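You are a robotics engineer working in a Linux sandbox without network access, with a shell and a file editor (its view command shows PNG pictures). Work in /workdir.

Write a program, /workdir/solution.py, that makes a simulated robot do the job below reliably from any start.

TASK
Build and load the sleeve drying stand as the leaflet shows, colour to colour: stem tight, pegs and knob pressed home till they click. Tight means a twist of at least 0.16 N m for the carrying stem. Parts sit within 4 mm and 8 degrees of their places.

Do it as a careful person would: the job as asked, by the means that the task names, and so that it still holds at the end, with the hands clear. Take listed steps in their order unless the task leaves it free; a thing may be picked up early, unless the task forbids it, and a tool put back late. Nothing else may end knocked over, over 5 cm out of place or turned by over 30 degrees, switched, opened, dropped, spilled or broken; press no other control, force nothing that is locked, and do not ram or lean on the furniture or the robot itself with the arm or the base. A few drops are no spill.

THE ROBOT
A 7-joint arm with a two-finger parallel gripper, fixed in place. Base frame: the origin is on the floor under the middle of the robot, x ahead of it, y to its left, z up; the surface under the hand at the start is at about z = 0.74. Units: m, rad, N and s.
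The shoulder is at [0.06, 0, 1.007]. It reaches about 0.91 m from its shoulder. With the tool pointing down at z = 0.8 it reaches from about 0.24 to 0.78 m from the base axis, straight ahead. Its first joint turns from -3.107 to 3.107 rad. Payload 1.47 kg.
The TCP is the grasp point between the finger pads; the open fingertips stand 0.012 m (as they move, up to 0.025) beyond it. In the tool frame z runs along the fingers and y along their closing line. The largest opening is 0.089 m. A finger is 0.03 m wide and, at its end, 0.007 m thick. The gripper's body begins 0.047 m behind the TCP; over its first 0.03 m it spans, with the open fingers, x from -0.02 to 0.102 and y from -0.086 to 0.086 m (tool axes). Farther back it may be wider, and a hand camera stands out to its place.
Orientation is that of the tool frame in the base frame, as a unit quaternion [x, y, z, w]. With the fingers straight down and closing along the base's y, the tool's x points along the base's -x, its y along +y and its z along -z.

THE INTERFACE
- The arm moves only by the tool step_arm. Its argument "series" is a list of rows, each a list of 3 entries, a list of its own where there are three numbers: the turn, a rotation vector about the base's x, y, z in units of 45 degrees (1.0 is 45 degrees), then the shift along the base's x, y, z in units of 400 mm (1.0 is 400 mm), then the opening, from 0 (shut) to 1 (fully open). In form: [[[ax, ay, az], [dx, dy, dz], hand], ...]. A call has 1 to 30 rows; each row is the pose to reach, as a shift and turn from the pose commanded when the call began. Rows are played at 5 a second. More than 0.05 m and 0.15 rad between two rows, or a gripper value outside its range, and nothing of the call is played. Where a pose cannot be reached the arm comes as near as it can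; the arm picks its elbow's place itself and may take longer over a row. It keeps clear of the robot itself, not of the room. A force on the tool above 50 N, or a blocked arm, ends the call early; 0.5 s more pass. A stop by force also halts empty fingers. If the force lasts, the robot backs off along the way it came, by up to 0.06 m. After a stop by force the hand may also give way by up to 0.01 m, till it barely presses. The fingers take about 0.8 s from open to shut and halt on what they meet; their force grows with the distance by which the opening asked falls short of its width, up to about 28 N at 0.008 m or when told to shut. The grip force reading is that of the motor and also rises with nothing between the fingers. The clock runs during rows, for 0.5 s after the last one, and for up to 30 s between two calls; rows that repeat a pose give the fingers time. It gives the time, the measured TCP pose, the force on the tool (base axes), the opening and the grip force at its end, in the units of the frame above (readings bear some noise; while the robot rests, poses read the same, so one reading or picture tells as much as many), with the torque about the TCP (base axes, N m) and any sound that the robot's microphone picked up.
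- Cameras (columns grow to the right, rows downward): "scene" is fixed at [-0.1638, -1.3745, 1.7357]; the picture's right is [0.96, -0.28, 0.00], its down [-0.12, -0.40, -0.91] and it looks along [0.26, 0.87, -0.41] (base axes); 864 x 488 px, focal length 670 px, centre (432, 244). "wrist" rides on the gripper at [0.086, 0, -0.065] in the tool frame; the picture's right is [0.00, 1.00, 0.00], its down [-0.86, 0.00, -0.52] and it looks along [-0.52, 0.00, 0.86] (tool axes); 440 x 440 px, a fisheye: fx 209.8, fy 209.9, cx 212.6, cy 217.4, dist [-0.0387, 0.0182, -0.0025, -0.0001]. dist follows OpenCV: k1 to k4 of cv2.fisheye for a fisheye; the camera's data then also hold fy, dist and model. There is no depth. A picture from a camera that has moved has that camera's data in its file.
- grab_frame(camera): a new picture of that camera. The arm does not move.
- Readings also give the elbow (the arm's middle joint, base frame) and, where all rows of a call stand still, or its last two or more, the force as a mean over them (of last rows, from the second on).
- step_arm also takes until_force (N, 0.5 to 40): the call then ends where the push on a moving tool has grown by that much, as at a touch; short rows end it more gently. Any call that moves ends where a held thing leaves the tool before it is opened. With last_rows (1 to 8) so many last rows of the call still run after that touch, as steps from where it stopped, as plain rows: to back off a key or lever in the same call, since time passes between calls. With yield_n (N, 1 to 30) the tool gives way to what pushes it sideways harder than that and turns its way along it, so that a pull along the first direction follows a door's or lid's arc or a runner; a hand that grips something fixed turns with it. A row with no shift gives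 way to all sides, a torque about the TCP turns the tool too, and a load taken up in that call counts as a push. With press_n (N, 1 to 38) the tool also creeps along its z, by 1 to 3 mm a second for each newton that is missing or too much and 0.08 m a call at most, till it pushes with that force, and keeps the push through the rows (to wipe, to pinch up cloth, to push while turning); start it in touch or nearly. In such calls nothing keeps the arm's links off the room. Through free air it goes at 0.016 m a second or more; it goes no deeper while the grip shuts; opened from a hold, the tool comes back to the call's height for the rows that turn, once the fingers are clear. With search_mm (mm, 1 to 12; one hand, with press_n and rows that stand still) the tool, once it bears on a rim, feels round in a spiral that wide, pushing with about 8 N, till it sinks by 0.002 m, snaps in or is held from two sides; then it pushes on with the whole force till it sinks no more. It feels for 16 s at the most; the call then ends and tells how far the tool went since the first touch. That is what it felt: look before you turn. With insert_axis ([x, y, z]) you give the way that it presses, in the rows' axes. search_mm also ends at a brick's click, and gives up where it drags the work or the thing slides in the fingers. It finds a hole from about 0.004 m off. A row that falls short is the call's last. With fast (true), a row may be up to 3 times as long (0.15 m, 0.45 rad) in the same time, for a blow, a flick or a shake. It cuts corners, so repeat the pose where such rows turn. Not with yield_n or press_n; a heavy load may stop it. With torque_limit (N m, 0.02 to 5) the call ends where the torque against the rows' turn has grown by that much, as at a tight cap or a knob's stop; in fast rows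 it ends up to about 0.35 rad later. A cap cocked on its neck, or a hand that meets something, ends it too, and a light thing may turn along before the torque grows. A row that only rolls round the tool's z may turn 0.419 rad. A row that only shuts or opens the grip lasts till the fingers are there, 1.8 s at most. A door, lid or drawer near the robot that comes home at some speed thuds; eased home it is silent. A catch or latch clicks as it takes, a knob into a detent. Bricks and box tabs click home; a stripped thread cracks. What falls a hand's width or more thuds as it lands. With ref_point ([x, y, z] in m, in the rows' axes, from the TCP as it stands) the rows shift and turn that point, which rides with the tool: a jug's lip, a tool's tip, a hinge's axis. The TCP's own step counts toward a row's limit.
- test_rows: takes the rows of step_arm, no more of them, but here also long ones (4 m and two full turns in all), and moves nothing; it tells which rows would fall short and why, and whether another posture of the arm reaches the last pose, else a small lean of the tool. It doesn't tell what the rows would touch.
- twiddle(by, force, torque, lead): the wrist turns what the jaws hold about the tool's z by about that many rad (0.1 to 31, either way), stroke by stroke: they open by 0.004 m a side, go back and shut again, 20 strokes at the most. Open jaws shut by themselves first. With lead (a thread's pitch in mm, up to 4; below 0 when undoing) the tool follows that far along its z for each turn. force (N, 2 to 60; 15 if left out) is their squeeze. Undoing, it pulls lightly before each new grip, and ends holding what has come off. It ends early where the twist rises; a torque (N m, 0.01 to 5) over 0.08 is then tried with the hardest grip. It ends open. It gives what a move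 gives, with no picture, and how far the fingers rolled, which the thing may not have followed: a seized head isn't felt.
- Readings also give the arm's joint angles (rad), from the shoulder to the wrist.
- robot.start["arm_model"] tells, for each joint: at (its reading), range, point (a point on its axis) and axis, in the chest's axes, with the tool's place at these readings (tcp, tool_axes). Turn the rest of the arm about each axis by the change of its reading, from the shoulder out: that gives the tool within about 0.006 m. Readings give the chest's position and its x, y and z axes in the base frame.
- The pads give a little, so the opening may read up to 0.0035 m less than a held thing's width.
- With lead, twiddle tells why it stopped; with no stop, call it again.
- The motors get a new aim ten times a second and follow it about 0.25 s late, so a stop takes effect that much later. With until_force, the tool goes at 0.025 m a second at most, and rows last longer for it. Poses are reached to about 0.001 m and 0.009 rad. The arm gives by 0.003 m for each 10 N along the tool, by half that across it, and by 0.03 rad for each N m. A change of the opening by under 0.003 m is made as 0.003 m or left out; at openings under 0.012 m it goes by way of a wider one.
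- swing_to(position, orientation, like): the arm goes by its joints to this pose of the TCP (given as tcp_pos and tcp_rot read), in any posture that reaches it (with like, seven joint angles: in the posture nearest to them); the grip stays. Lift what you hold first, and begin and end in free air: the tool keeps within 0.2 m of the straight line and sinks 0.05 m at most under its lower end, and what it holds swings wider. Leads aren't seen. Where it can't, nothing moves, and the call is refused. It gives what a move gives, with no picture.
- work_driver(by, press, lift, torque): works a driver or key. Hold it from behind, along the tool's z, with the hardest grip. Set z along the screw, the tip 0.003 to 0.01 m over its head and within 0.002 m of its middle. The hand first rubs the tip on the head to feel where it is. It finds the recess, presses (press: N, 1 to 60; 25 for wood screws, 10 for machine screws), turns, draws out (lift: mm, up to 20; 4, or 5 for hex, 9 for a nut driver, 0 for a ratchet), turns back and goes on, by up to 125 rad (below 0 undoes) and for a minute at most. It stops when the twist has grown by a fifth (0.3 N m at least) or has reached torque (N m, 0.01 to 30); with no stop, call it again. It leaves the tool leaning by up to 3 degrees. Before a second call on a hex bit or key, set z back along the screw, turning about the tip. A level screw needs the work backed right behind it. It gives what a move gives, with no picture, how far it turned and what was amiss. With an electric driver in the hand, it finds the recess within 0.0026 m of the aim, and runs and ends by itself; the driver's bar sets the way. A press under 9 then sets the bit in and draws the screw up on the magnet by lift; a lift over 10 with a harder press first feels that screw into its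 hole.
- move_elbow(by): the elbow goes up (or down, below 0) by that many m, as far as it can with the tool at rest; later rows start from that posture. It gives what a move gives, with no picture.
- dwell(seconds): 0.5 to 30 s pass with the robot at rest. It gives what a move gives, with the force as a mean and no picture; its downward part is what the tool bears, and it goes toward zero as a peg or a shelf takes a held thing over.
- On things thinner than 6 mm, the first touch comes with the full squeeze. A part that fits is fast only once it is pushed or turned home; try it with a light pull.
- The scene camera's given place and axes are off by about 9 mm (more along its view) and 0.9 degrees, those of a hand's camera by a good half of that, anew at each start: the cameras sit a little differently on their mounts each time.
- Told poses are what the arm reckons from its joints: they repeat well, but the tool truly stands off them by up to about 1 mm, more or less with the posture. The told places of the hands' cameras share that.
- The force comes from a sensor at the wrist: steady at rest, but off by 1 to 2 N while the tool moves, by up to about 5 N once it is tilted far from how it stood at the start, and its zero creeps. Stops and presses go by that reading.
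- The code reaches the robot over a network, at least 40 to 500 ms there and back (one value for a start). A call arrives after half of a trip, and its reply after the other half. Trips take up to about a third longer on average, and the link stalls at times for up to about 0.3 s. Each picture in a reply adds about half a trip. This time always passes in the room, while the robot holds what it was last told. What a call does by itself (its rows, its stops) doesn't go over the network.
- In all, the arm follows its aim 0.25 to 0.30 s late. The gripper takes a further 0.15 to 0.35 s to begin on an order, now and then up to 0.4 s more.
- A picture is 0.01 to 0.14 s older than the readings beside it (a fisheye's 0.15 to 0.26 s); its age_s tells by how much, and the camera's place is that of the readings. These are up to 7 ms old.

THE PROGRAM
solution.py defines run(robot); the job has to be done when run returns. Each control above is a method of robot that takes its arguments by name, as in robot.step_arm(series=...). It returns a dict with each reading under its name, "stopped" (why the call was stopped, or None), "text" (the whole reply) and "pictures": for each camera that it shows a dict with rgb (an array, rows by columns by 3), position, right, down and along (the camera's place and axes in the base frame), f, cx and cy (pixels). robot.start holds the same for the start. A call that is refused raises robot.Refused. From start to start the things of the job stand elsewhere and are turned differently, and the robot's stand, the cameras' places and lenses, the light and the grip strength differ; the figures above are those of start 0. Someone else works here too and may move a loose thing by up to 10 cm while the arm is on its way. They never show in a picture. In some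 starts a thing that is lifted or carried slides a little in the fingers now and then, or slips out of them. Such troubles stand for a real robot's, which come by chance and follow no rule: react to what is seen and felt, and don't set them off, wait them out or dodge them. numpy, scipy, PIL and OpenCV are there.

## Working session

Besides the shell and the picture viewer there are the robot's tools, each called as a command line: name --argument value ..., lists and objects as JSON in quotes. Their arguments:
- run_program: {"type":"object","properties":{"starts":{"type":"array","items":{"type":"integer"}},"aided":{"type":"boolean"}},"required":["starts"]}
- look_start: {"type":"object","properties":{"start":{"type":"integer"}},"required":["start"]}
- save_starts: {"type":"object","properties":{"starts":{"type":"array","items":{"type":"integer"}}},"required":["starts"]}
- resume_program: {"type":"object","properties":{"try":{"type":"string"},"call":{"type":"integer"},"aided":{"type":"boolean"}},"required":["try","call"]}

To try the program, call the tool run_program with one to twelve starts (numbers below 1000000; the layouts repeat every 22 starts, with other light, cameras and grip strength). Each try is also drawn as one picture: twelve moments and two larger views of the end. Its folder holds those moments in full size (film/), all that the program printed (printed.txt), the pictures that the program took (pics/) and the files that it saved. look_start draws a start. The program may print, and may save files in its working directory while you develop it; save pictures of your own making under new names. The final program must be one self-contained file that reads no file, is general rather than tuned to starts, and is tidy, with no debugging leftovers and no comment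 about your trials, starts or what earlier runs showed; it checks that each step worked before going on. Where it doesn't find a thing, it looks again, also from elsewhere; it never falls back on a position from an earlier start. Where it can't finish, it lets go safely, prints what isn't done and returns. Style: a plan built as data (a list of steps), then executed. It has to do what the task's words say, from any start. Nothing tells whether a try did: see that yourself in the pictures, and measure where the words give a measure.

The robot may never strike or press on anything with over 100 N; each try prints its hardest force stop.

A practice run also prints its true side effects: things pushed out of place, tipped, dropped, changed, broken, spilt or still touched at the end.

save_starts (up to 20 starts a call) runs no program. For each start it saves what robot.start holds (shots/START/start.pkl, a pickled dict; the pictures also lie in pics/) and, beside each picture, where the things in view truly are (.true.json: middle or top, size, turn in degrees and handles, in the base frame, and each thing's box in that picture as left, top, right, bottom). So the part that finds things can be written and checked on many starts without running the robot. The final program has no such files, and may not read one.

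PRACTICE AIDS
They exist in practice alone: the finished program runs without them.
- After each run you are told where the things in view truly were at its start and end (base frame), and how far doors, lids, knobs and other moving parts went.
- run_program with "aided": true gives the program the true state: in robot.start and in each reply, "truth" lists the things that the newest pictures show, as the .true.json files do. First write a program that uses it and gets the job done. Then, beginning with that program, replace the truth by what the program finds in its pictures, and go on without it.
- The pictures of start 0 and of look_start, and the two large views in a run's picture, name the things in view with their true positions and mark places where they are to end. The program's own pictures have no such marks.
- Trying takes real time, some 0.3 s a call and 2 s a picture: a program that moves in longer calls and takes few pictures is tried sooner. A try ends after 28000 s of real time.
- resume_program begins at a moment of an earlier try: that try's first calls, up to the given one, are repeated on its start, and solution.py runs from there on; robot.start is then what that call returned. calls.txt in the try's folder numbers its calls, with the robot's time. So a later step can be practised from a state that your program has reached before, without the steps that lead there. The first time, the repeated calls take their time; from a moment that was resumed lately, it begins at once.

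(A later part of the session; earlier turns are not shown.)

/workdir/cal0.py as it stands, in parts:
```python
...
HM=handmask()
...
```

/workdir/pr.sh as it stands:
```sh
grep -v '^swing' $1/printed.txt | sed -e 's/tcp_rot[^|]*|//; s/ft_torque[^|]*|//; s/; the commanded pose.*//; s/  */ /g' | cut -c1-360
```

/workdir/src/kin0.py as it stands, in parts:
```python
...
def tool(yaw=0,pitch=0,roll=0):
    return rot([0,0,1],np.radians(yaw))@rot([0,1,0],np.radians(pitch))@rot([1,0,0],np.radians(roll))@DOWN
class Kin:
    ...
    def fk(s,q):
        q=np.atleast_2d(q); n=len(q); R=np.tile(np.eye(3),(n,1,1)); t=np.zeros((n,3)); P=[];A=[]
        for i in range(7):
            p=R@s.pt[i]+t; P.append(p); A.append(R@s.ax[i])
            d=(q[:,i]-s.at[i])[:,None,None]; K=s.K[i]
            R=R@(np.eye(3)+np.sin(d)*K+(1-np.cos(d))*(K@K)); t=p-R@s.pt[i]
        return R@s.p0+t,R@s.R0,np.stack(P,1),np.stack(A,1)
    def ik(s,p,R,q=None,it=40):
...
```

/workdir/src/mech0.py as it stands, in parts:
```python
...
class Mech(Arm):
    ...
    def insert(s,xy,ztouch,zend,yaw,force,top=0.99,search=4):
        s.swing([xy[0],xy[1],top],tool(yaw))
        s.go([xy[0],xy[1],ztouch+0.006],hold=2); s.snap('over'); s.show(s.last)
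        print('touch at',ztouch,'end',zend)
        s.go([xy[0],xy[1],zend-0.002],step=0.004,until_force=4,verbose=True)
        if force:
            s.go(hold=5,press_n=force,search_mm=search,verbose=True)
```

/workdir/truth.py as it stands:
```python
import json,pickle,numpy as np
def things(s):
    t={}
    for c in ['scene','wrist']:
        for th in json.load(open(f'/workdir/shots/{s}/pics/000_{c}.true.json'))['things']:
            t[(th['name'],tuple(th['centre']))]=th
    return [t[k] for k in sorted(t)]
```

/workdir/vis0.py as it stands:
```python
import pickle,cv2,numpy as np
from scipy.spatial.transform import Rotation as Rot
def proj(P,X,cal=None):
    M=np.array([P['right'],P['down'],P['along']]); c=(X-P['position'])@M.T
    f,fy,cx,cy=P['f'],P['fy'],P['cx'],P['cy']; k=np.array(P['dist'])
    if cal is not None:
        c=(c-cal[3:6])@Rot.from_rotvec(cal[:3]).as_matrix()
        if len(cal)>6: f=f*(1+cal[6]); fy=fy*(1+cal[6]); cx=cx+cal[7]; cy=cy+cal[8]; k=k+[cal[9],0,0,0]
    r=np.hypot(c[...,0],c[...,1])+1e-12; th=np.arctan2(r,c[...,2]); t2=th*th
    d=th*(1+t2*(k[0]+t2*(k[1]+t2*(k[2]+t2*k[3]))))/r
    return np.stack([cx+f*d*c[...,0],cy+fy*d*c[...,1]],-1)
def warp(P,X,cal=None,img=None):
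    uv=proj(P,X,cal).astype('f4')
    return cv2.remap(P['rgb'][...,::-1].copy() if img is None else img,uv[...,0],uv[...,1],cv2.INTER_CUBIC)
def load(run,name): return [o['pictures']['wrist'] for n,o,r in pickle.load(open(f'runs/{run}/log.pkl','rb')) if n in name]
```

```bash
cd /workdir; sh pr.sh runs/010_start13 | head -20
```

```text
p [0.5003, 0.0699, 0.9253] yaw 0.11 F [-0.6, 0.1, 0.9] None T [-0.01, -0.03, 0.0] None stopped in row 11: the force on the tool changed by as much 
straight
p [0.5006, 0.07, 0.9253] yaw 0.11 F [-3.9, 0.0, 7.4] [-3.69, -0.21, 7.43] T [-0.08, 0.07, 0.01] None 
p [0.5005, 0.07, 0.9252] yaw 0.11 F [-7.7, -0.9, 14.7] [-7.46, -1.01, 14.75] T [-0.06, 0.21, 0.01] None 
p [0.5005, 0.07, 0.9252] yaw 0.11 F [-9.1, -1.9, 21.2] [-9.31, -1.89, 21.25] T [-0.09, 0.27, 0.02] None 
[('plate', [0.501, 0.071, 0.781], -90.0), (' stem', [0.5, 0.07, 0.846], -82.0), (' foot', [0.5, 0.07, 0.776], -90.0)]
slant.3
p [0.5002, 0.0699, 0.9252] yaw 0.11 F [-0.7, 0.6, 6.2] [-0.76, 0.75, 6.17] T [-0.01, 0.02, -0.01] None 
p [0.5001, 0.07, 0.9251] yaw 0.11 F [-1.5, -0.1, 12.2] [-1.46, -0.04, 12.17] T [-0.07, 0.04, 0.01] None 
p [0.5, 0.0699, 0.9251] yaw 0.11 F [-1.9, 0.3, 18.0] [-1.7, 0.49, 18.01] T [-0.01, 0.03, 0.0] None 
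[('plate', [0.501, 0.071, 0.781], -90.0), (' stem', [0.5, 0.07, 0.846], -82.0), (' foot', [0.5, 0.07, 0.776], -90.0)]
slant.5
p [0.4999, 0.0699, 0.9252] yaw 0.11 F [2.3, 0.1, 5.3] [2.08, 0.47, 5.11] T [0.02, -0.05, 0.02] None 
p [0.4997, 0.0698, 0.9251] yaw 0.11 F [2.1, 0.9, 10.8] [2.07, 0.76, 10.71] T [-0.02, -0.08, 0.01] None 
p [0.4994, 0.0698, 0.9252] yaw 0.11 F [3.1, 0.6, 15.7] [3.13, 0.71, 15.66] T [0.02, -0.1, 0.0] None 
[('plate', [0.501, 0.071, 0.781], -90.0), (' stem', [0.5, 0.07, 0.846], -82.0), (' foot', [0.5, 0.07, 0.776], -90.0)]
yield
p [0.4994, 0.0701, 0.9254] yaw 0.11 F [1.2, -0.7, 2.3] [-0.61, -0.36, 3.84] T [-0.01, -0.01, 0.01] None 
p [0.4984, 0.0697, 0.9253] yaw 0.11 F [2.0, 0.3, 2.6] [1.45, -0.05, 4.29] T [0.02, 0.03, 0.01] None 
p [0.4976, 0.0696, 0.9254] yaw 0.11 F [1.5, 0.5, 2.4] [0.59, 0.39, 4.39] T [-0.02, -0.04, 0.0] None 
```

```bash
cd /workdir; cat > t1.py <<'E'
import sys; sys.path.insert(0,'src')
from kin0 import *
from meas import *
st=pickle.load(open('shots/13/start.pkl','rb')); k=Kin(st)
q,e=k.ik(np.array([0.5,0.07,0.925]),tool(180)); x,X,P,A=k.fk(q); J=np.cross(A,x[:,None]-P)[0].T
for kp in ([1500,1500,1000,1000,1000,800,800],[1]*7):
    C=J@np.diag(1/np.array(kp,float))@J.T; print(C[:,2]*1000, C[:,2]/C[2,2], np.linalg.inv(C)[:,2]/1000)
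print(q, P)
seen={}
for run in ('004_start18','005_start0','005_start13','006_start13'):
    for n,o,r in pickle.load(open(f'runs/{run}/log.pkl','rb')):
        for t in o['truth']:
            if not any(w in t['name'] for w in ('drip','washed','peg','plate','knob','stem')): seen[(t['name'],run[4:])]=t
for (n,run),t in sorted(seen.items()): print(run,{a:b for a,b in t.items() if a!='box'})
E
python3 t1.py | tail -n +8 | cut -c1-260
```

```text
[0.2  0.03 0.3 ] [0.65 0.1  1.  ] [-7.21 -1.15  8.15]
[204.25  32.47 366.07] [0.56 0.09 1.  ] [-0.01 -0.    0.01]
[[ 0.16 -0.03  0.    2.2   0.    0.97  0.16]] [[[ 0.06  0.    1.01]
  [ 0.06  0.    1.01]
  [ 0.05 -0.    1.3 ]
  [ 0.1   0.01  1.3 ]
  [ 0.42  0.06  1.17]
  [ 0.42  0.06  1.17]
  [ 0.5   0.07  1.07]]]
start18 {'name': 'battery pack B', 'centre': [1.008, 0.079, 0.91], 'size': [0.078, 0.06, 0.046], 'yaw': -95.0, 'tilt': 90, 'foot_top_z': [0.88, 0.94]}
start18 {'name': 'blue touch-up pot', 'centre': [0.797, 0.37, 0.775], 'size': [0.043, 0.043, 0.052], 'yaw': -90.0, 'tilt': 0, 'foot_top_z': [0.749, 0.801]}
start0 {'name': 'drying stand foot', 'centre': [0.6, 0.12, 0.776], 'size': [0.2, 0.144, 0.054], 'yaw': -90.0, 'tilt': 0, 'foot_top_z': [0.749, 0.803]}
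start13 {'name': 'drying stand foot', 'centre': [0.5, 0.07, 0.776], 'size': [0.2, 0.144, 0.054], 'yaw': -90.0, 'tilt': 0, 'foot_top_z': [0.749, 0.803]}
start18 {'name': 'drying stand foot', 'centre': [0.5, 0.02, 0.776], 'size': [0.2, 0.144, 0.054], 'yaw': -90.0, 'tilt': 0, 'foot_top_z': [0.749, 0.803]}
start13 {'name': 'drying stand leaflet', 'centre': [0.787, 0.04, 0.873], 'size': [0.42, 0.193, 0.265], 'yaw': -91.0, 'tilt': 0, 'foot_top_z': [0.74, 1.005]}
start18 {'name': 'drying stand leaflet', 'centre': [0.792, -0.013, 0.873], 'size': [0.42, 0.193, 0.265], 'yaw': -94.0, 'tilt': 0, 'foot_top_z': [0.74, 1.005]}
start13 {'name': 'drying stand work board', 'centre': [0.47, 0.07, 0.754], 'size': [0.8, 0.34, 0.029], 'yaw': -90.0, 'tilt': 0, 'foot_top_z': [0.74, 0.769]}
start18 {'name': 'drying stand work board', 'centre': [0.47, 0.02, 0.754], 'size': [0.8, 0.34, 0.029], 'yaw': -90.0, 'tilt': 0, 'foot_top_z': [0.74, 0.769]}
start13 {'name': 'green touch-up pot', 'centre': [0.697, 0.34, 0.775], 'size': [0.043, 0.043, 0.052], 'yaw': -90.0, 'tilt': 0, 'foot_top_z': [0.749, 0.801]}
start18 {'name': 'green touch-up pot', 'centre': [0.697, 0.29, 0.775], 'size': [0.043, 0.043, 0.052], 'yaw': -90.0, 'tilt': 0, 'foot_top_z': [0.749, 0.801]}
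start18 {'name': 'orange touch-up pot', 'centre': [0.797, 0.29, 0.775], 'size': [0.043, 0.043, 0.052], 'yaw': -90.0, 'tilt': 0, 'foot_top_z': [0.749, 0.801]}
start13 {'name': 'wax pot', 'centre': [0.697, 0.42, 0.771], 'size': [0.039, 0.039, 0.045], 'yaw': -90.0, 'tilt': 0, 'foot_top_z': [0.749, 0.794]}
start18 {'name': 'wax pot', 'centre': [0.697, 0.37, 0.771], 'size': [0.039, 0.039, 0.045], 'yaw': -90.0, 'tilt': 0, 'foot_top_z': [0.749, 0.794]}
start0 {'name': 'yellow duster', 'centre': [0.914, -0.282, 0.763], 'corners': [[1.013, -0.371, 0.749], [0.992, -0.225, 0.743], [0.819, -0.21, 0.741], [0.84, -0.385, 0.746]], 'top_z': 0.812, 'own_corners': [[0.819, -0.21, 0.741], [0.848, -0.293, 0.741], [0.84, 
start13 {'name': 'yellow duster', 'centre': [0.814, -0.332, 0.763], 'corners': [[0.913, -0.421, 0.749], [0.892, -0.275, 0.743], [0.719, -0.259, 0.741], [0.74, -0.434, 0.746]], 'top_z': 0.812, 'own_corners': [[0.719, -0.259, 0.741], [0.748, -0.343, 0.741], [0.7
start18 {'name': 'yellow duster', 'centre': [0.814, -0.382, 0.763], 'corners': [[0.913, -0.471, 0.749], [0.892, -0.325, 0.743], [0.719, -0.31, 0.741], [0.74, -0.485, 0.746]], 'top_z': 0.812, 'own_corners': [[0.719, -0.31, 0.741], [0.748, -0.393, 0.741], [0.74,
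```

```bash
cd /workdir; cat > t2.py <<'E'
from cal0 import *
from truth import *
import collections
np.set_printoptions(suppress=True,linewidth=200,precision=2)
S=collections.defaultdict(list)
for s in range(24):
    P=pickle.load(open(f'shots/{s}/start.pkl','rb'))['pictures']['wrist']; T=things(s)
    st=[t for t in T if 'stem' in t['name']][0]['centre']; o=np.array([st[0]-0.085,st[1]+0.34,0.749])
    im=cv2.GaussianBlur(P['rgb'].astype('f4')/255,(0,0),0.8); hsv=cv2.cvtColor(im,cv2.COLOR_RGB2HSV)
    def add(n,X):
        u,v=proj(P,np.array(X,float)).round().astype(int)
        if 0<=u<440 and 0<=v<440 and HM[v,u]: S[n].append(hsv[v,u])
    for t in T:
        c=np.array(t['centre'])
        if 'sleeve' in t['name']:
            for z in (-0.02,0,0.02): add(t['name'],c+[0,0,z*(t['tilt']<10)])
        if 'knob' in t['name']: add('knob',c+[0,0,0.01])
        if 'collar' in t['name']:
            for d in ([0.012,0],[-0.012,0],[0,0.012],[0,-0.012]): add(t['name'],c+[*d,0.004])
        if 'plate' in t['name']:
            for d in ([0.03,0],[-0.03,0],[0,0.035],[0,-0.035]): add('plate',c+[*d,-0.005])
        if 'peg' in t['name']: add('peg',c+[0,0,0.02])
    for d in ([-0.09,0,0],[-0.09,0.05,0],[0.1,-0.07,0],[-0.09,-0.07,0],[-0.02,-0.12,0]): add('board',o+d)
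    for d in ([-0.23,0,0],[-0.23,0.15,0],[0,-0.47,0],[-0.1,0.45,0],[-0.23,-0.15,0]): add('table',o+d-[0,0,0.009])
    for d in ([0.03,0.02,0],[-0.03,0.02,0],[-0.03,-0.025,0]): add('foot',o+d)
    add('leaflet',o+[0.29,-0.17,0.12])
for n in sorted(S):
    a=np.array(S[n]); h=a[:,0].copy()
    if n[:4] in('pink','knob'): h=(h+180)%360-180
    print(n.ljust(22),len(a),'H',np.percentile(h,[8,25,50,75,92]).round(),'S',np.percentile(a[:,1],[8,25,50,75,92]),'V',np.percentile(a[:,2],[8,25,50,75,92]))
E
python3 t2.py
```

```text
blue drip collar       76 H [ 37. 203. 207. 209. 210.] S [0.1  0.24 0.35 0.41 0.47] V [0.49 0.61 0.8  0.85 0.93]
blue washed sleeve     62 H [201. 203. 207. 208. 209.] S [0.27 0.37 0.4  0.42 0.46] V [0.4  0.48 0.58 0.77 0.87]
board                  113 H [32. 34. 36. 37. 38.] S [0.37 0.41 0.45 0.49 0.52] V [0.42 0.48 0.52 0.58 0.64]
foot                   67 H [ 44. 147. 194. 211. 219.] S [0.03 0.05 0.06 0.11 0.13] V [0.49 0.54 0.59 0.69 0.81]
green drip collar      70 H [ 58.  80. 100. 107. 123.] S [0.14 0.18 0.23 0.28 0.38] V [0.38 0.54 0.68 0.76 0.87]
green washed sleeve    57 H [ 78.  87.  93.  99. 112.] S [0.23 0.25 0.29 0.33 0.38] V [0.34 0.45 0.5  0.54 0.66]
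knob                   24 H [3. 4. 5. 7. 8.] S [0.51 0.61 0.68 0.72 0.77] V [0.62 0.7  0.78 0.84 0.88]
leaflet                13 H [ 39.  50.  68.  98. 149.] S [0.03 0.04 0.05 0.1  0.12] V [0.82 0.82 0.9  0.94 1.  ]
peg                    76 H [32. 37. 41. 48. 57.] S [0.06 0.11 0.15 0.21 0.28] V [0.53 0.62 0.67 0.73 0.78]
pink drip collar       91 H [-17. -12.  -8.  -2.   7.] S [0.23 0.26 0.29 0.31 0.35] V [0.62 0.79 0.89 0.97 0.99]
pink washed sleeve     60 H [-14.  -9.  -5.  -3.   2.] S [0.29 0.32 0.34 0.37 0.4 ] V [0.6  0.67 0.77 0.82 0.94]
plate                  82 H [ 36.  76. 189. 215. 223.] S [0.04 0.06 0.1  0.13 0.2 ] V [0.18 0.23 0.27 0.32 0.4 ]
table                  105 H [ 48.  98. 173. 201. 213.] S [0.02 0.04 0.06 0.07 0.12] V [0.6  0.65 0.72 0.76 0.85]
yellow drip collar     92 H [42. 46. 48. 49. 55.] S [0.48 0.57 0.6  0.64 0.7 ] V [0.56 0.74 0.86 0.94 0.99]
yellow washed sleeve   60 H [43. 45. 46. 48. 48.] S [0.56 0.63 0.72 0.76 0.82] V [0.56 0.67 0.76 0.84 0.94]
```

```bash
cd /workdir; ls; ls runs src; cat src/kin0.py; cat src/mech0.py
```

```text
cal0.py
cal1.py
hand.py
lib0.py
meas.py
meas2.py
pics
pr.sh
runs
shots
solution.py
src
start0
t1.py
t2.py
th13.npy
truth.py
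v
vis0.py
runs:
003_start3
004_start18
005_start0
005_start13
006_start13
007_start13
008_start13
009_start13
010_start13

src:
kin0.py
mech0.py
import numpy as np, pickle
from scipy.spatial.transform import Rotation as Rot
def rot(axis, angle):
    return Rot.from_rotvec(np.multiply.outer(angle, np.asarray(axis,float))).as_matrix()
DOWN=np.diag([-1.,1,-1])
def tool(yaw=0,pitch=0,roll=0):
    return rot([0,0,1],np.radians(yaw))@rot([0,1,0],np.radians(pitch))@rot([1,0,0],np.radians(roll))@DOWN
class Kin:
    def __init__(s,start):
        m=start['arm_model']; o=np.array(start['chest position'])
        s.at=np.array(m['at']); s.lo,s.hi=np.array(m['range']).T
        s.pt=np.array(m['point'])+o; s.ax=np.array(m['axis']); s.ax/=np.linalg.norm(s.ax,axis=1)[:,None]
        s.p0=np.array(m['tcp'])+o; s.R0=np.array(m['tool_axes']).T
        s.K=[np.cross(np.eye(3),a) for a in s.ax]
    def fk(s,q):
        q=np.atleast_2d(q); n=len(q); R=np.tile(np.eye(3),(n,1,1)); t=np.zeros((n,3)); P=[];A=[]
        for i in range(7):
            p=R@s.pt[i]+t; P.append(p); A.append(R@s.ax[i])
            d=(q[:,i]-s.at[i])[:,None,None]; K=s.K[i]
            R=R@(np.eye(3)+np.sin(d)*K+(1-np.cos(d))*(K@K)); t=p-R@s.pt[i]
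        return R@s.p0+t,R@s.R0,np.stack(P,1),np.stack(A,1)
    def ik(s,p,R,q=None,it=40):
        p=np.atleast_2d(p); R=R.reshape(-1,3,3)
        if q is None:
            q=np.tile([0,0.2,0,1.7,0,1.2,0.],(len(p),1)); az=np.arctan2(p[:,1],p[:,0]-0.06); q[:,0]=az
            R1=s.fk(q)[1]; M=np.swapaxes(R1,1,2)@R; q[:,6]=np.arctan2(M[:,1,0]-M[:,0,1],M[:,0,0]+M[:,1,1])
        q=np.atleast_2d(q).copy()
        for k in range(it):
            x,X,P,A=s.fk(q)
            e=np.hstack([p-x,0.3*Rot.from_matrix(R@np.swapaxes(X,1,2)).as_rotvec()])
            J=np.swapaxes(np.concatenate([np.cross(A,x[:,None]-P),0.3*A],2),1,2)
            dq=(np.swapaxes(J,1,2)@np.linalg.solve(J@np.swapaxes(J,1,2)+1e-4*np.eye(6),e[...,None]))[...,0]
            dq/=np.maximum(1,np.abs(dq).max(1,keepdims=True)/0.3)
            q=np.clip(q+dq,s.lo+0.1,s.hi-0.1)
        return q,np.linalg.norm(e,axis=1)
class Arm:
    def __init__(s,robot):
        s.r=robot; s.last=robot.start; s.p=np.array(robot.start['tcp_pos'],float); s.R=Rot.from_quat(robot.start['tcp_rot']).as_matrix(); s.g=1.0; s.log=[]; s.k=Kin(robot.start)
    def go(s,p=None,R=None,g=None,step=0.045,astep=0.14,hold=0,verbose=False,**kw):
        p=s.p if p is None else np.array(p,float); R=s.R if R is None else R; g=s.g if g is None else g
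        while True:
            d=p-s.p; rv=Rot.from_matrix(R@s.R.T).as_rotvec()
            n=int(max(1,np.ceil(np.linalg.norm(d)/step),np.ceil(np.linalg.norm(rv)/astep)))
            m=min(n,30-hold)
            rows=[[list(rv*k/n/(np.pi/4)),list(d*k/n/0.4),g] for k in range(1,m+1)]
            rows+= [rows[-1]]*hold
            o=s.r.step_arm(series=rows,**kw); s.last=o; s.g=g
            s.p=s.p+d*m/n; s.R=Rot.from_rotvec(rv*m/n).as_matrix()@s.R
            if verbose or o['stopped']: s.show(o)
            if o['stopped'] or 'press_n' in kw:
                s.sync(); return o
            if m==n: return o
    def sync(s):
        s.p=np.array(s.last['tcp_pos']); s.R=Rot.from_quat(s.last['tcp_rot']).as_matrix()
    def show(s,o):
        print('  | '.join(l for l in o['text'].split('\n') if not l.startswith(('chest','elbow','joint'))))
    def swing(s,p,R):
        q,e=s.k.ik(np.array(p,float),R)
        t0=s.last['time']
        try:
            o=s.r.swing_to(position=list(map(float,p)),orientation=list(map(float,Rot.from_matrix(R).as_quat())),like=q[0].tolist()); s.last=o
        except s.r.Refused as ex:
            print('REFUSED',ex,q.round(2),e); return None
        s.p=np.array(p,float); s.R=R
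        print('swing %.1fs'%(o['time']-t0),'e %.4f'%e[0],'dq',(np.array(o['joint angles'])-q[0]).round(2),'dp',((np.array(o['tcp_pos'])-p)*1000).round(1),o['stopped'])
        return o
    def snap(s,name,cam='wrist',wait=0):
        if wait: s.last=s.r.dwell(seconds=wait)
        o=s.r.grab_frame(camera=cam)
        s.log.append((name,dict(o),dict(s.last,pictures=None)))
        return o
    def save(s): pickle.dump(s.log,open('log.pkl','wb'))
def truth_of(T,name): return [t for t in T if name in t['name']]
def ext(w): return 0.012+np.sqrt(0.055**2-(w/2-0.009)**2)-0.042039
H=0.749
class Mech(Arm):
    def op(s,w): return min(1,w/0.0889)
    def pick(s,xy,tipz,w,yaw,clear=0.014,top=0.99):
        R=tool(yaw); s.go([s.p[0],s.p[1],top]); s.swing([xy[0],xy[1],top],R)
        z=tipz+ext(w)
        s.go([xy[0],xy[1],z+0.04],g=s.op(w+clear)); s.go([xy[0],xy[1],z],step=0.015,hold=1)
        s.go(g=0,hold=4); s.show(s.last)
        s.go([xy[0],xy[1],z+0.04],step=0.01); s.go([xy[0],xy[1],top],hold=2); s.show(s.last); s.snap('held')
        return z
    def insert(s,xy,ztouch,zend,yaw,force,top=0.99,search=4):
        s.swing([xy[0],xy[1],top],tool(yaw))
        s.go([xy[0],xy[1],ztouch+0.006],hold=2); s.snap('over'); s.show(s.last)
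        print('touch at',ztouch,'end',zend)
        s.go([xy[0],xy[1],zend-0.002],step=0.004,until_force=4,verbose=True)
        if force:
            s.go(hold=5,press_n=force,search_mm=search,verbose=True)
```

```bash
cd /workdir; cat vis0.py cal0.py cal1.py meas.py truth.py; cat pr.sh
```

```text
import pickle,cv2,numpy as np
from scipy.spatial.transform import Rotation as Rot
def proj(P,X,cal=None):
    M=np.array([P['right'],P['down'],P['along']]); c=(X-P['position'])@M.T
    f,fy,cx,cy=P['f'],P['fy'],P['cx'],P['cy']; k=np.array(P['dist'])
    if cal is not None:
        c=(c-cal[3:6])@Rot.from_rotvec(cal[:3]).as_matrix()
        if len(cal)>6: f=f*(1+cal[6]); fy=fy*(1+cal[6]); cx=cx+cal[7]; cy=cy+cal[8]; k=k+[cal[9],0,0,0]
    r=np.hypot(c[...,0],c[...,1])+1e-12; th=np.arctan2(r,c[...,2]); t2=th*th
    d=th*(1+t2*(k[0]+t2*(k[1]+t2*(k[2]+t2*k[3]))))/r
    return np.stack([cx+f*d*c[...,0],cy+fy*d*c[...,1]],-1)
def warp(P,X,cal=None,img=None):
    uv=proj(P,X,cal).astype('f4')
    return cv2.remap(P['rgb'][...,::-1].copy() if img is None else img,uv[...,0],uv[...,1],cv2.INTER_CUBIC)
def load(run,name): return [o['pictures']['wrist'] for n,o,r in pickle.load(open(f'runs/{run}/log.pkl','rb')) if n in name]
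from vis0 import *
import time
def handmask():
    m=np.zeros((440,440),'u1'); cv2.circle(m,(215,220),212,1,-1)
    cv2.fillPoly(m,[np.array([[0,330],[70,310],[100,255],[140,255],[152,300],[150,360],[280,360],[278,300],[292,255],[335,255],[365,310],[440,330],[440,440],[0,440]])],0)
    return m
HM=handmask()
def calib(V,o,free,z0=0.749,its=(4,4,3,2,2,1.3,1.3,1.3,1.3,1.3),verbose=True,res=0.001):
    x,y=np.meshgrid(np.arange(-0.2,0.14,res),np.arange(-0.4,0.4,res),indexing='ij')
    th=np.zeros(11); 
    prior=np.array([.01,.01,.01,.005,.005,.005,.02,3,3,.02,.005]); 
    G=[np.log(P['rgb'].astype('f4').mean(2)+10) for P in V]
    W=[]
    for P in V:
        r,g,b=np.moveaxis(cv2.GaussianBlur(P['rgb'].astype('f4'),(0,0),1),2,0)
        W.append((cv2.morphologyEx(((r>1.1*g)&(g>1.15*b)&(r<1.5*g)&(g<1.9*b)).astype('u1'),cv2.MORPH_CLOSE,np.ones((3,3)))*HM).astype('f4'))
    for s in its:
        X=np.stack([x+o[0],y+o[1],0*x+z0+th[10]],-1)
        I=[];M=[];J=[]
        for P,g,w in zip(V,G,W):
            uv=proj(P,X,th[:10]).astype('f4')
            m=cv2.remap(w,uv[...,0],uv[...,1],cv2.INTER_LINEAR)>0.99
            m&=np.linalg.norm(X-P['position'],axis=-1)<0.38
            m=cv2.erode(m.astype('u1'),np.ones((7,7))).astype('f4')
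            a=cv2.remap(g,uv[...,0],uv[...,1],cv2.INTER_CUBIC)
            bl=lambda sg: cv2.GaussianBlur(a*m,(0,0),sg)/(cv2.GaussianBlur(m,(0,0),sg)+1e-6)
            a=bl(s)-bl(2.5*s); m=cv2.GaussianBlur(m,(0,0),2*s)>0.9
            a/=a[m].std()+1e-9
            gx,gy=np.gradient(a,res)
            k=(slice(None,None,2),)*2
            Xs=X[k]; u0=proj(P,Xs,th[:10]); A=np.stack([proj(P,Xs+d,th[:10])-u0 for d in np.eye(3)[:2]*1e-4],-1)/1e-4
            gi=np.einsum('...i,...ij->...j',np.stack([gx[k],gy[k]],-1),np.linalg.inv(A))
            cols=[]
            for i in free:
                t=th.copy(); t[i]+=prior[i]*0.01
                cols.append((gi*(proj(P,Xs+[0,0,t[10]-th[10]],t[:10])-u0)).sum(-1)/0.01)
            I.append(a[k]);M.append(m[k]);J.append(np.stack(cols,-1))
        I=np.array(I);M=np.array(M,'f4');J=np.array(J); M*=M.sum(0)>=2
        w=M
        for _ in range(2):
            mean=(I*w).sum(0)/(w.sum(0)+1e-9); r=I-mean; w=M/(1+(r/1.0)**2)
        J=J-(J*w[...,None]).sum(0)/(w.sum(0)+1e-9)[...,None]
        k=M>0; Jk=J[k]*np.sqrt(w[k])[:,None]; rk=(r*np.sqrt(w))[k]
        H=Jk.T@Jk/20+np.eye(len(free)); d=-np.linalg.solve(H,Jk.T@rk/20+th[free]/prior[free])
        th[free]+=1.5*d*prior[free]
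        if verbose: print(s,k.sum(),'rms %.3f'%r[k].std(),np.degrees(th[:3]).round(2),(th[3:6]*1000).round(2),th[6:10].round(4),'z %.2f'%(th[10]*1000))
    return th
if __name__=='__main__':
    np.set_printoptions(suppress=True,linewidth=200)
    V=load('005_start13',['tray','survey']); t=time.time()
    th=calib(V,[0.5,0.07],[0,1,2,3,4,5]); print(time.time()-t)
    th=calib(V,[0.5,0.07],list(range(11)))
    th=calib(load('006_start13',['tray','plate','knob']),[0.5,0.07],[0,1,2,3,4,5])
    th=calib(load('005_start0',['tray','survey']),[0.6,0.12],list(range(11)))
from cal0 import *
from scipy.optimize import least_squares
def matches(V,o,th,z0=0.749,S=10,N=40,res=0.001,sig=1.2):
    x,y=np.meshgrid(np.arange(-0.2,0.14,res),np.arange(-0.4,0.4,res),indexing='ij')
    X=np.stack([x+o[0],y+o[1],0*x+z0+th[10]],-1)
    I=[];M=[]
    for P in V:
        f=P['rgb'].astype('f4'); r,g,b=np.moveaxis(cv2.GaussianBlur(f,(0,0),1),2,0)
        w=(cv2.morphologyEx(((r>1.1*g)&(g>1.15*b)&(r<1.5*g)&(g<1.9*b)).astype('u1'),cv2.MORPH_CLOSE,np.ones((7,7)))*HM).astype('f4')
        uv=proj(P,X,th[:10]).astype('f4')
        m=(cv2.remap(w,uv[...,0],uv[...,1],cv2.INTER_LINEAR)>0.99)&(np.linalg.norm(X-P['position'],axis=-1)<0.36)
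        a=cv2.remap(np.log(f.mean(2)+10),uv[...,0],uv[...,1],cv2.INTER_CUBIC)
        I.append(cv2.GaussianBlur(a,(0,0),sig)-cv2.GaussianBlur(a,(0,0),3*sig)); M.append(cv2.erode(m.astype('u1'),np.ones((9,9))))
    out=[]
    for i in range(S,X.shape[0]-N-S,N*2//3):
        for j in range(S,X.shape[1]-N-S,N*2//3):
            c=X[i:i+N,j:j+N].mean((0,1))
            ks=sorted([k for k in range(len(V)) if M[k][i:i+N,j:j+N].all()],key=lambda k:np.linalg.norm(V[k]['position']-c))
            for k in ks[1:]:
                C=cv2.matchTemplate(I[k][i-S:i+N+S,j-S:j+N+S],I[ks[0]][i:i+N,j:j+N],cv2.TM_CCOEFF_NORMED)
                a,b=np.unravel_index(C.argmax(),C.shape)
                if C[a,b]<0.55 or min(a,b)==0 or max(a,b)==2*S: continue
                c3=C[a-1:a+2,b-1:b+2].astype(float); g=np.array([c3[2,1]-c3[0,1],c3[1,2]-c3[1,0]])/2
                xy=(c3[2,2]+c3[0,0]-c3[0,2]-c3[2,0])/4
                H=-np.array([[c3[2,1]+c3[0,1]-2*c3[1,1],xy],[xy,c3[1,2]+c3[1,0]-2*c3[1,1]]])
                if np.linalg.eigvalsh(H)[0]<0.005: continue
                d=np.array([a-S,b-S])+np.linalg.solve(H,g)
                out.append((ks[0],proj(V[ks[0]],c,th[:10]),k,proj(V[k],c+np.r_[d,0]*res,th[:10]),np.linalg.cholesky(H/0.15).T))
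    return out
def ground(V,k,uv,th,z0=0.749,dv=None):
    P=V[0]; f=P['f']*(1+th[6]); kk=np.array(P['dist'])+[th[9],0,0,0]
    m=(uv-[P['cx']+th[7],P['cy']+th[8]])/[f,f*P['fy']/P['f']]; rd=np.linalg.norm(m,axis=1); t=rd.copy()
    for _ in range(6): t2=t*t; t=rd/(1+t2*(kk[0]+t2*(kk[1]+t2*(kk[2]+t2*kk[3]))))
    d=np.c_[m/rd[:,None]*np.sin(t)[:,None],np.cos(t)]@Rot.from_rotvec(th[:3]).as_matrix().T
    Ms=np.array([[P['right'],P['down'],P['along']] for P in V])[k]; p=np.array([P['position'] for P in V])[k]+th[3:6]@Ms
    if dv is not None: p=p+dv[k]
    d=np.einsum('ni,nij->nj',d,Ms)
    return (p+d*((z0+th[10]-p[:,2])/d[:,2])[:,None])[:,:2]
def calib(V,o,free,perview=0.0):
    th=np.zeros(11); prior=np.array([.01,.01,.01,.005,.005,.005,.02,3,3,.02,.005])
    for S in (12,4):
        m=matches(V,o,th,S=S); a,ua,b,ub,W=map(np.array,zip(*m))
        def f(v):
            t=th.copy(); t[free]=v[:len(free)]*prior[free]; dv=v[len(free):].reshape(-1,3)*perview if perview else None
            return np.r_[np.einsum('nij,nj->ni',W,ground(V,a,ua,t,dv=dv)-ground(V,b,ub,t,dv=dv)).ravel()/0.0002,v]
        s=least_squares(f,np.r_[th[free]/prior[free],np.zeros(3*len(V) if perview else 0)],loss='soft_l1'); th[free]=s.x[:len(free)]*prior[free]
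    print(len(m),'med %.3f'%(np.median(np.abs(s.fun))*0.2),np.degrees(th[:3]).round(2),(th[3:6]*1000).round(2),th[6:10].round(4),'z %.2f'%(th[10]*1000))
    if perview: print((s.x[len(free):].reshape(-1,3)*perview*1000).round(2).T)
    return th
if __name__=='__main__':
    np.set_printoptions(suppress=True,linewidth=200)
    for V,o in ((load('005_start13',['tray','survey']),[0.5,0.07]),(load('006_start13',['tray','plate','knob','stem']),[0.5,0.07]),(load('005_start0',['tray','survey']),[0.6,0.12])):
        t=time.time()
        calib(V,o,[0,1,2,3,4,5]); print(time.time()-t)
        calib(V,o,list(range(11)))
        calib(V,o,list(range(11)),0.0003)
from cal1 import *
np.set_printoptions(suppress=True,linewidth=200,precision=2)
V6=load('006_start13',['tray','plate','knob','stem']); V5=load('005_start13',['tray','survey'])
th=calib(V5+V6,[0.5,0.07],list(range(10)),0.0003)[:10]
np.save('th13.npy',th)
def circ(c,r,n=36):
    a=np.arange(n)*2*np.pi/n; return np.array(c)+np.c_[r*np.cos(a),r*np.sin(a),0*a], np.c_[-np.sin(a),np.cos(a),0*a]
def seg(a,b,n=20):
    a,b=np.array(a,float),np.array(b,float); return a+np.linspace(0.1,0.9,n)[:,None]*(b-a), np.tile((b-a)/np.linalg.norm(b-a),(n,1))
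def fit(V,model,x0,org,W=(3,2,1.5,1.5),mask=None):
    x=np.array(x0,float); org=np.array(org)
    for w in W:
        obs=[]
        for P in V:
            X,T=model(x,(P['position']-org)*1000); X=X/1000+org
            uv=proj(P,X,th); t=proj(P,X+T*1e-4,th)-uv; t/=np.linalg.norm(t,axis=1)[:,None]; n=t[:,::-1]*[1,-1]
            s=np.arange(-w,w+.01,0.25); im=cv2.GaussianBlur(P['rgb'].astype('f4'),(0,0),0.6)
            q=(uv[:,None]+s[None,:,None]*n[:,None]).astype('f4')
            g=lambda q:cv2.remap(im,q[...,0],q[...,1],cv2.INTER_CUBIC)
            G=np.linalg.norm(g(q+0.5*n[:,None].astype('f4'))-g(q-0.5*n[:,None].astype('f4')),axis=2)
            k=G.argmax(1); ok=(k>0)&(k<len(s)-1)&(G.max(1)>8)&(cv2.remap(HM,q[...,0],q[...,1],0).min(1)>0)
            obs.append((P,uv+s[k][:,None]*n,n,ok))
        def f(x): return np.concatenate([((proj(P,model(x,(P['position']-org)*1000)[0]/1000+org,th)-uv)*n).sum(1)[ok] for P,uv,n,ok in obs])
        s=least_squares(f,x,loss='cauchy',f_scale=0.3,diff_step=None,x_scale=1.0); x=s.x
    return x,len(s.fun),round(float(np.median(abs(s.fun))),2)
cat=lambda L:(np.vstack([l[0] for l in L]),np.vstack([l[1] for l in L]))
if __name__=='__main__':
  T=load('006_start13',['tray'])
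  for sx in (1,-1):
    for sy in (1,-1):
        print('socket in/out',fit(T,lambda x,c:cat([circ(x[:3],x[3]),circ(x[:3],x[4])]),[36*sx,62*sy,17,6.3,11],[0.5,0.07,0.749],W=(5,4,3,2,1.5,1.5)))
  Pl=load('006_start13',['plate'])
  def rect(x): 
    c=[[x[0]+sx*x[3],x[1]+sy*x[4],x[2]] for sx,sy in ((1,1),(1,-1),(-1,-1),(-1,1))]; return cat([seg(c[i],c[i-1]) for i in range(4)])
  print('plate',fit(Pl,lambda x,c:rect(x),[0,0,2,56,84],[0.555,0.34,0.749]))
  for sx in (1,-1):
    for sy in (1,-1):
        print('plate hole',fit(Pl,lambda x,c:circ(x[:3],x[3]),[36*sx,62*sy,2,6.5],[0.555,0.34,0.749],W=(5,4,3,2,1.5)))
  print('hub',fit(Pl,lambda x,c:cat([circ(x[:3],x[3]),circ(x[:3],x[4])]),[0,0,20,4.5,13],[0.555,0.34,0.749]))
  def top(V,org,z,h=120,res=0.25):
    x,y=np.meshgrid(np.arange(-80,80,res),np.arange(-h,h,res),indexing='ij'); X=np.stack([x,y,0*x+z],-1)/1000+org
    im=np.mean([warp(P,X,th).astype('f4') for P in V],0).clip(0,255).astype('u1')
    for k in range(-h,h,20): cv2.line(im,(int((k+h)/res),0),(int((k+h)/res),12),(0,255,0)); cv2.putText(im,str(k),(int((k+h)/res),25),0,0.4,(0,255,0))
    for k in range(-80,80,20): cv2.line(im,(0,int((k+80)/res)),(12,int((k+80)/res)),(0,255,0)); cv2.putText(im,str(k),(14,int((k+80)/res)),0,0.4,(0,255,0))
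    return im
  cv2.imwrite('v/a.png',np.hstack([top(T[2:5],[0.5,0.07,0.749],17,110),top(Pl,[0.555,0.34,0.749],3,100)]))
import json,pickle,numpy as np
def things(s):
    t={}
    for c in ['scene','wrist']:
        for th in json.load(open(f'/workdir/shots/{s}/pics/000_{c}.true.json'))['things']:
            t[(th['name'],tuple(th['centre']))]=th
    return [t[k] for k in sorted(t)]
grep -v '^swing' $1/printed.txt | sed -e 's/tcp_rot[^|]*|//; s/ft_torque[^|]*|//; s/; the commanded pose.*//; s/  */ /g' | cut -c1-360
```

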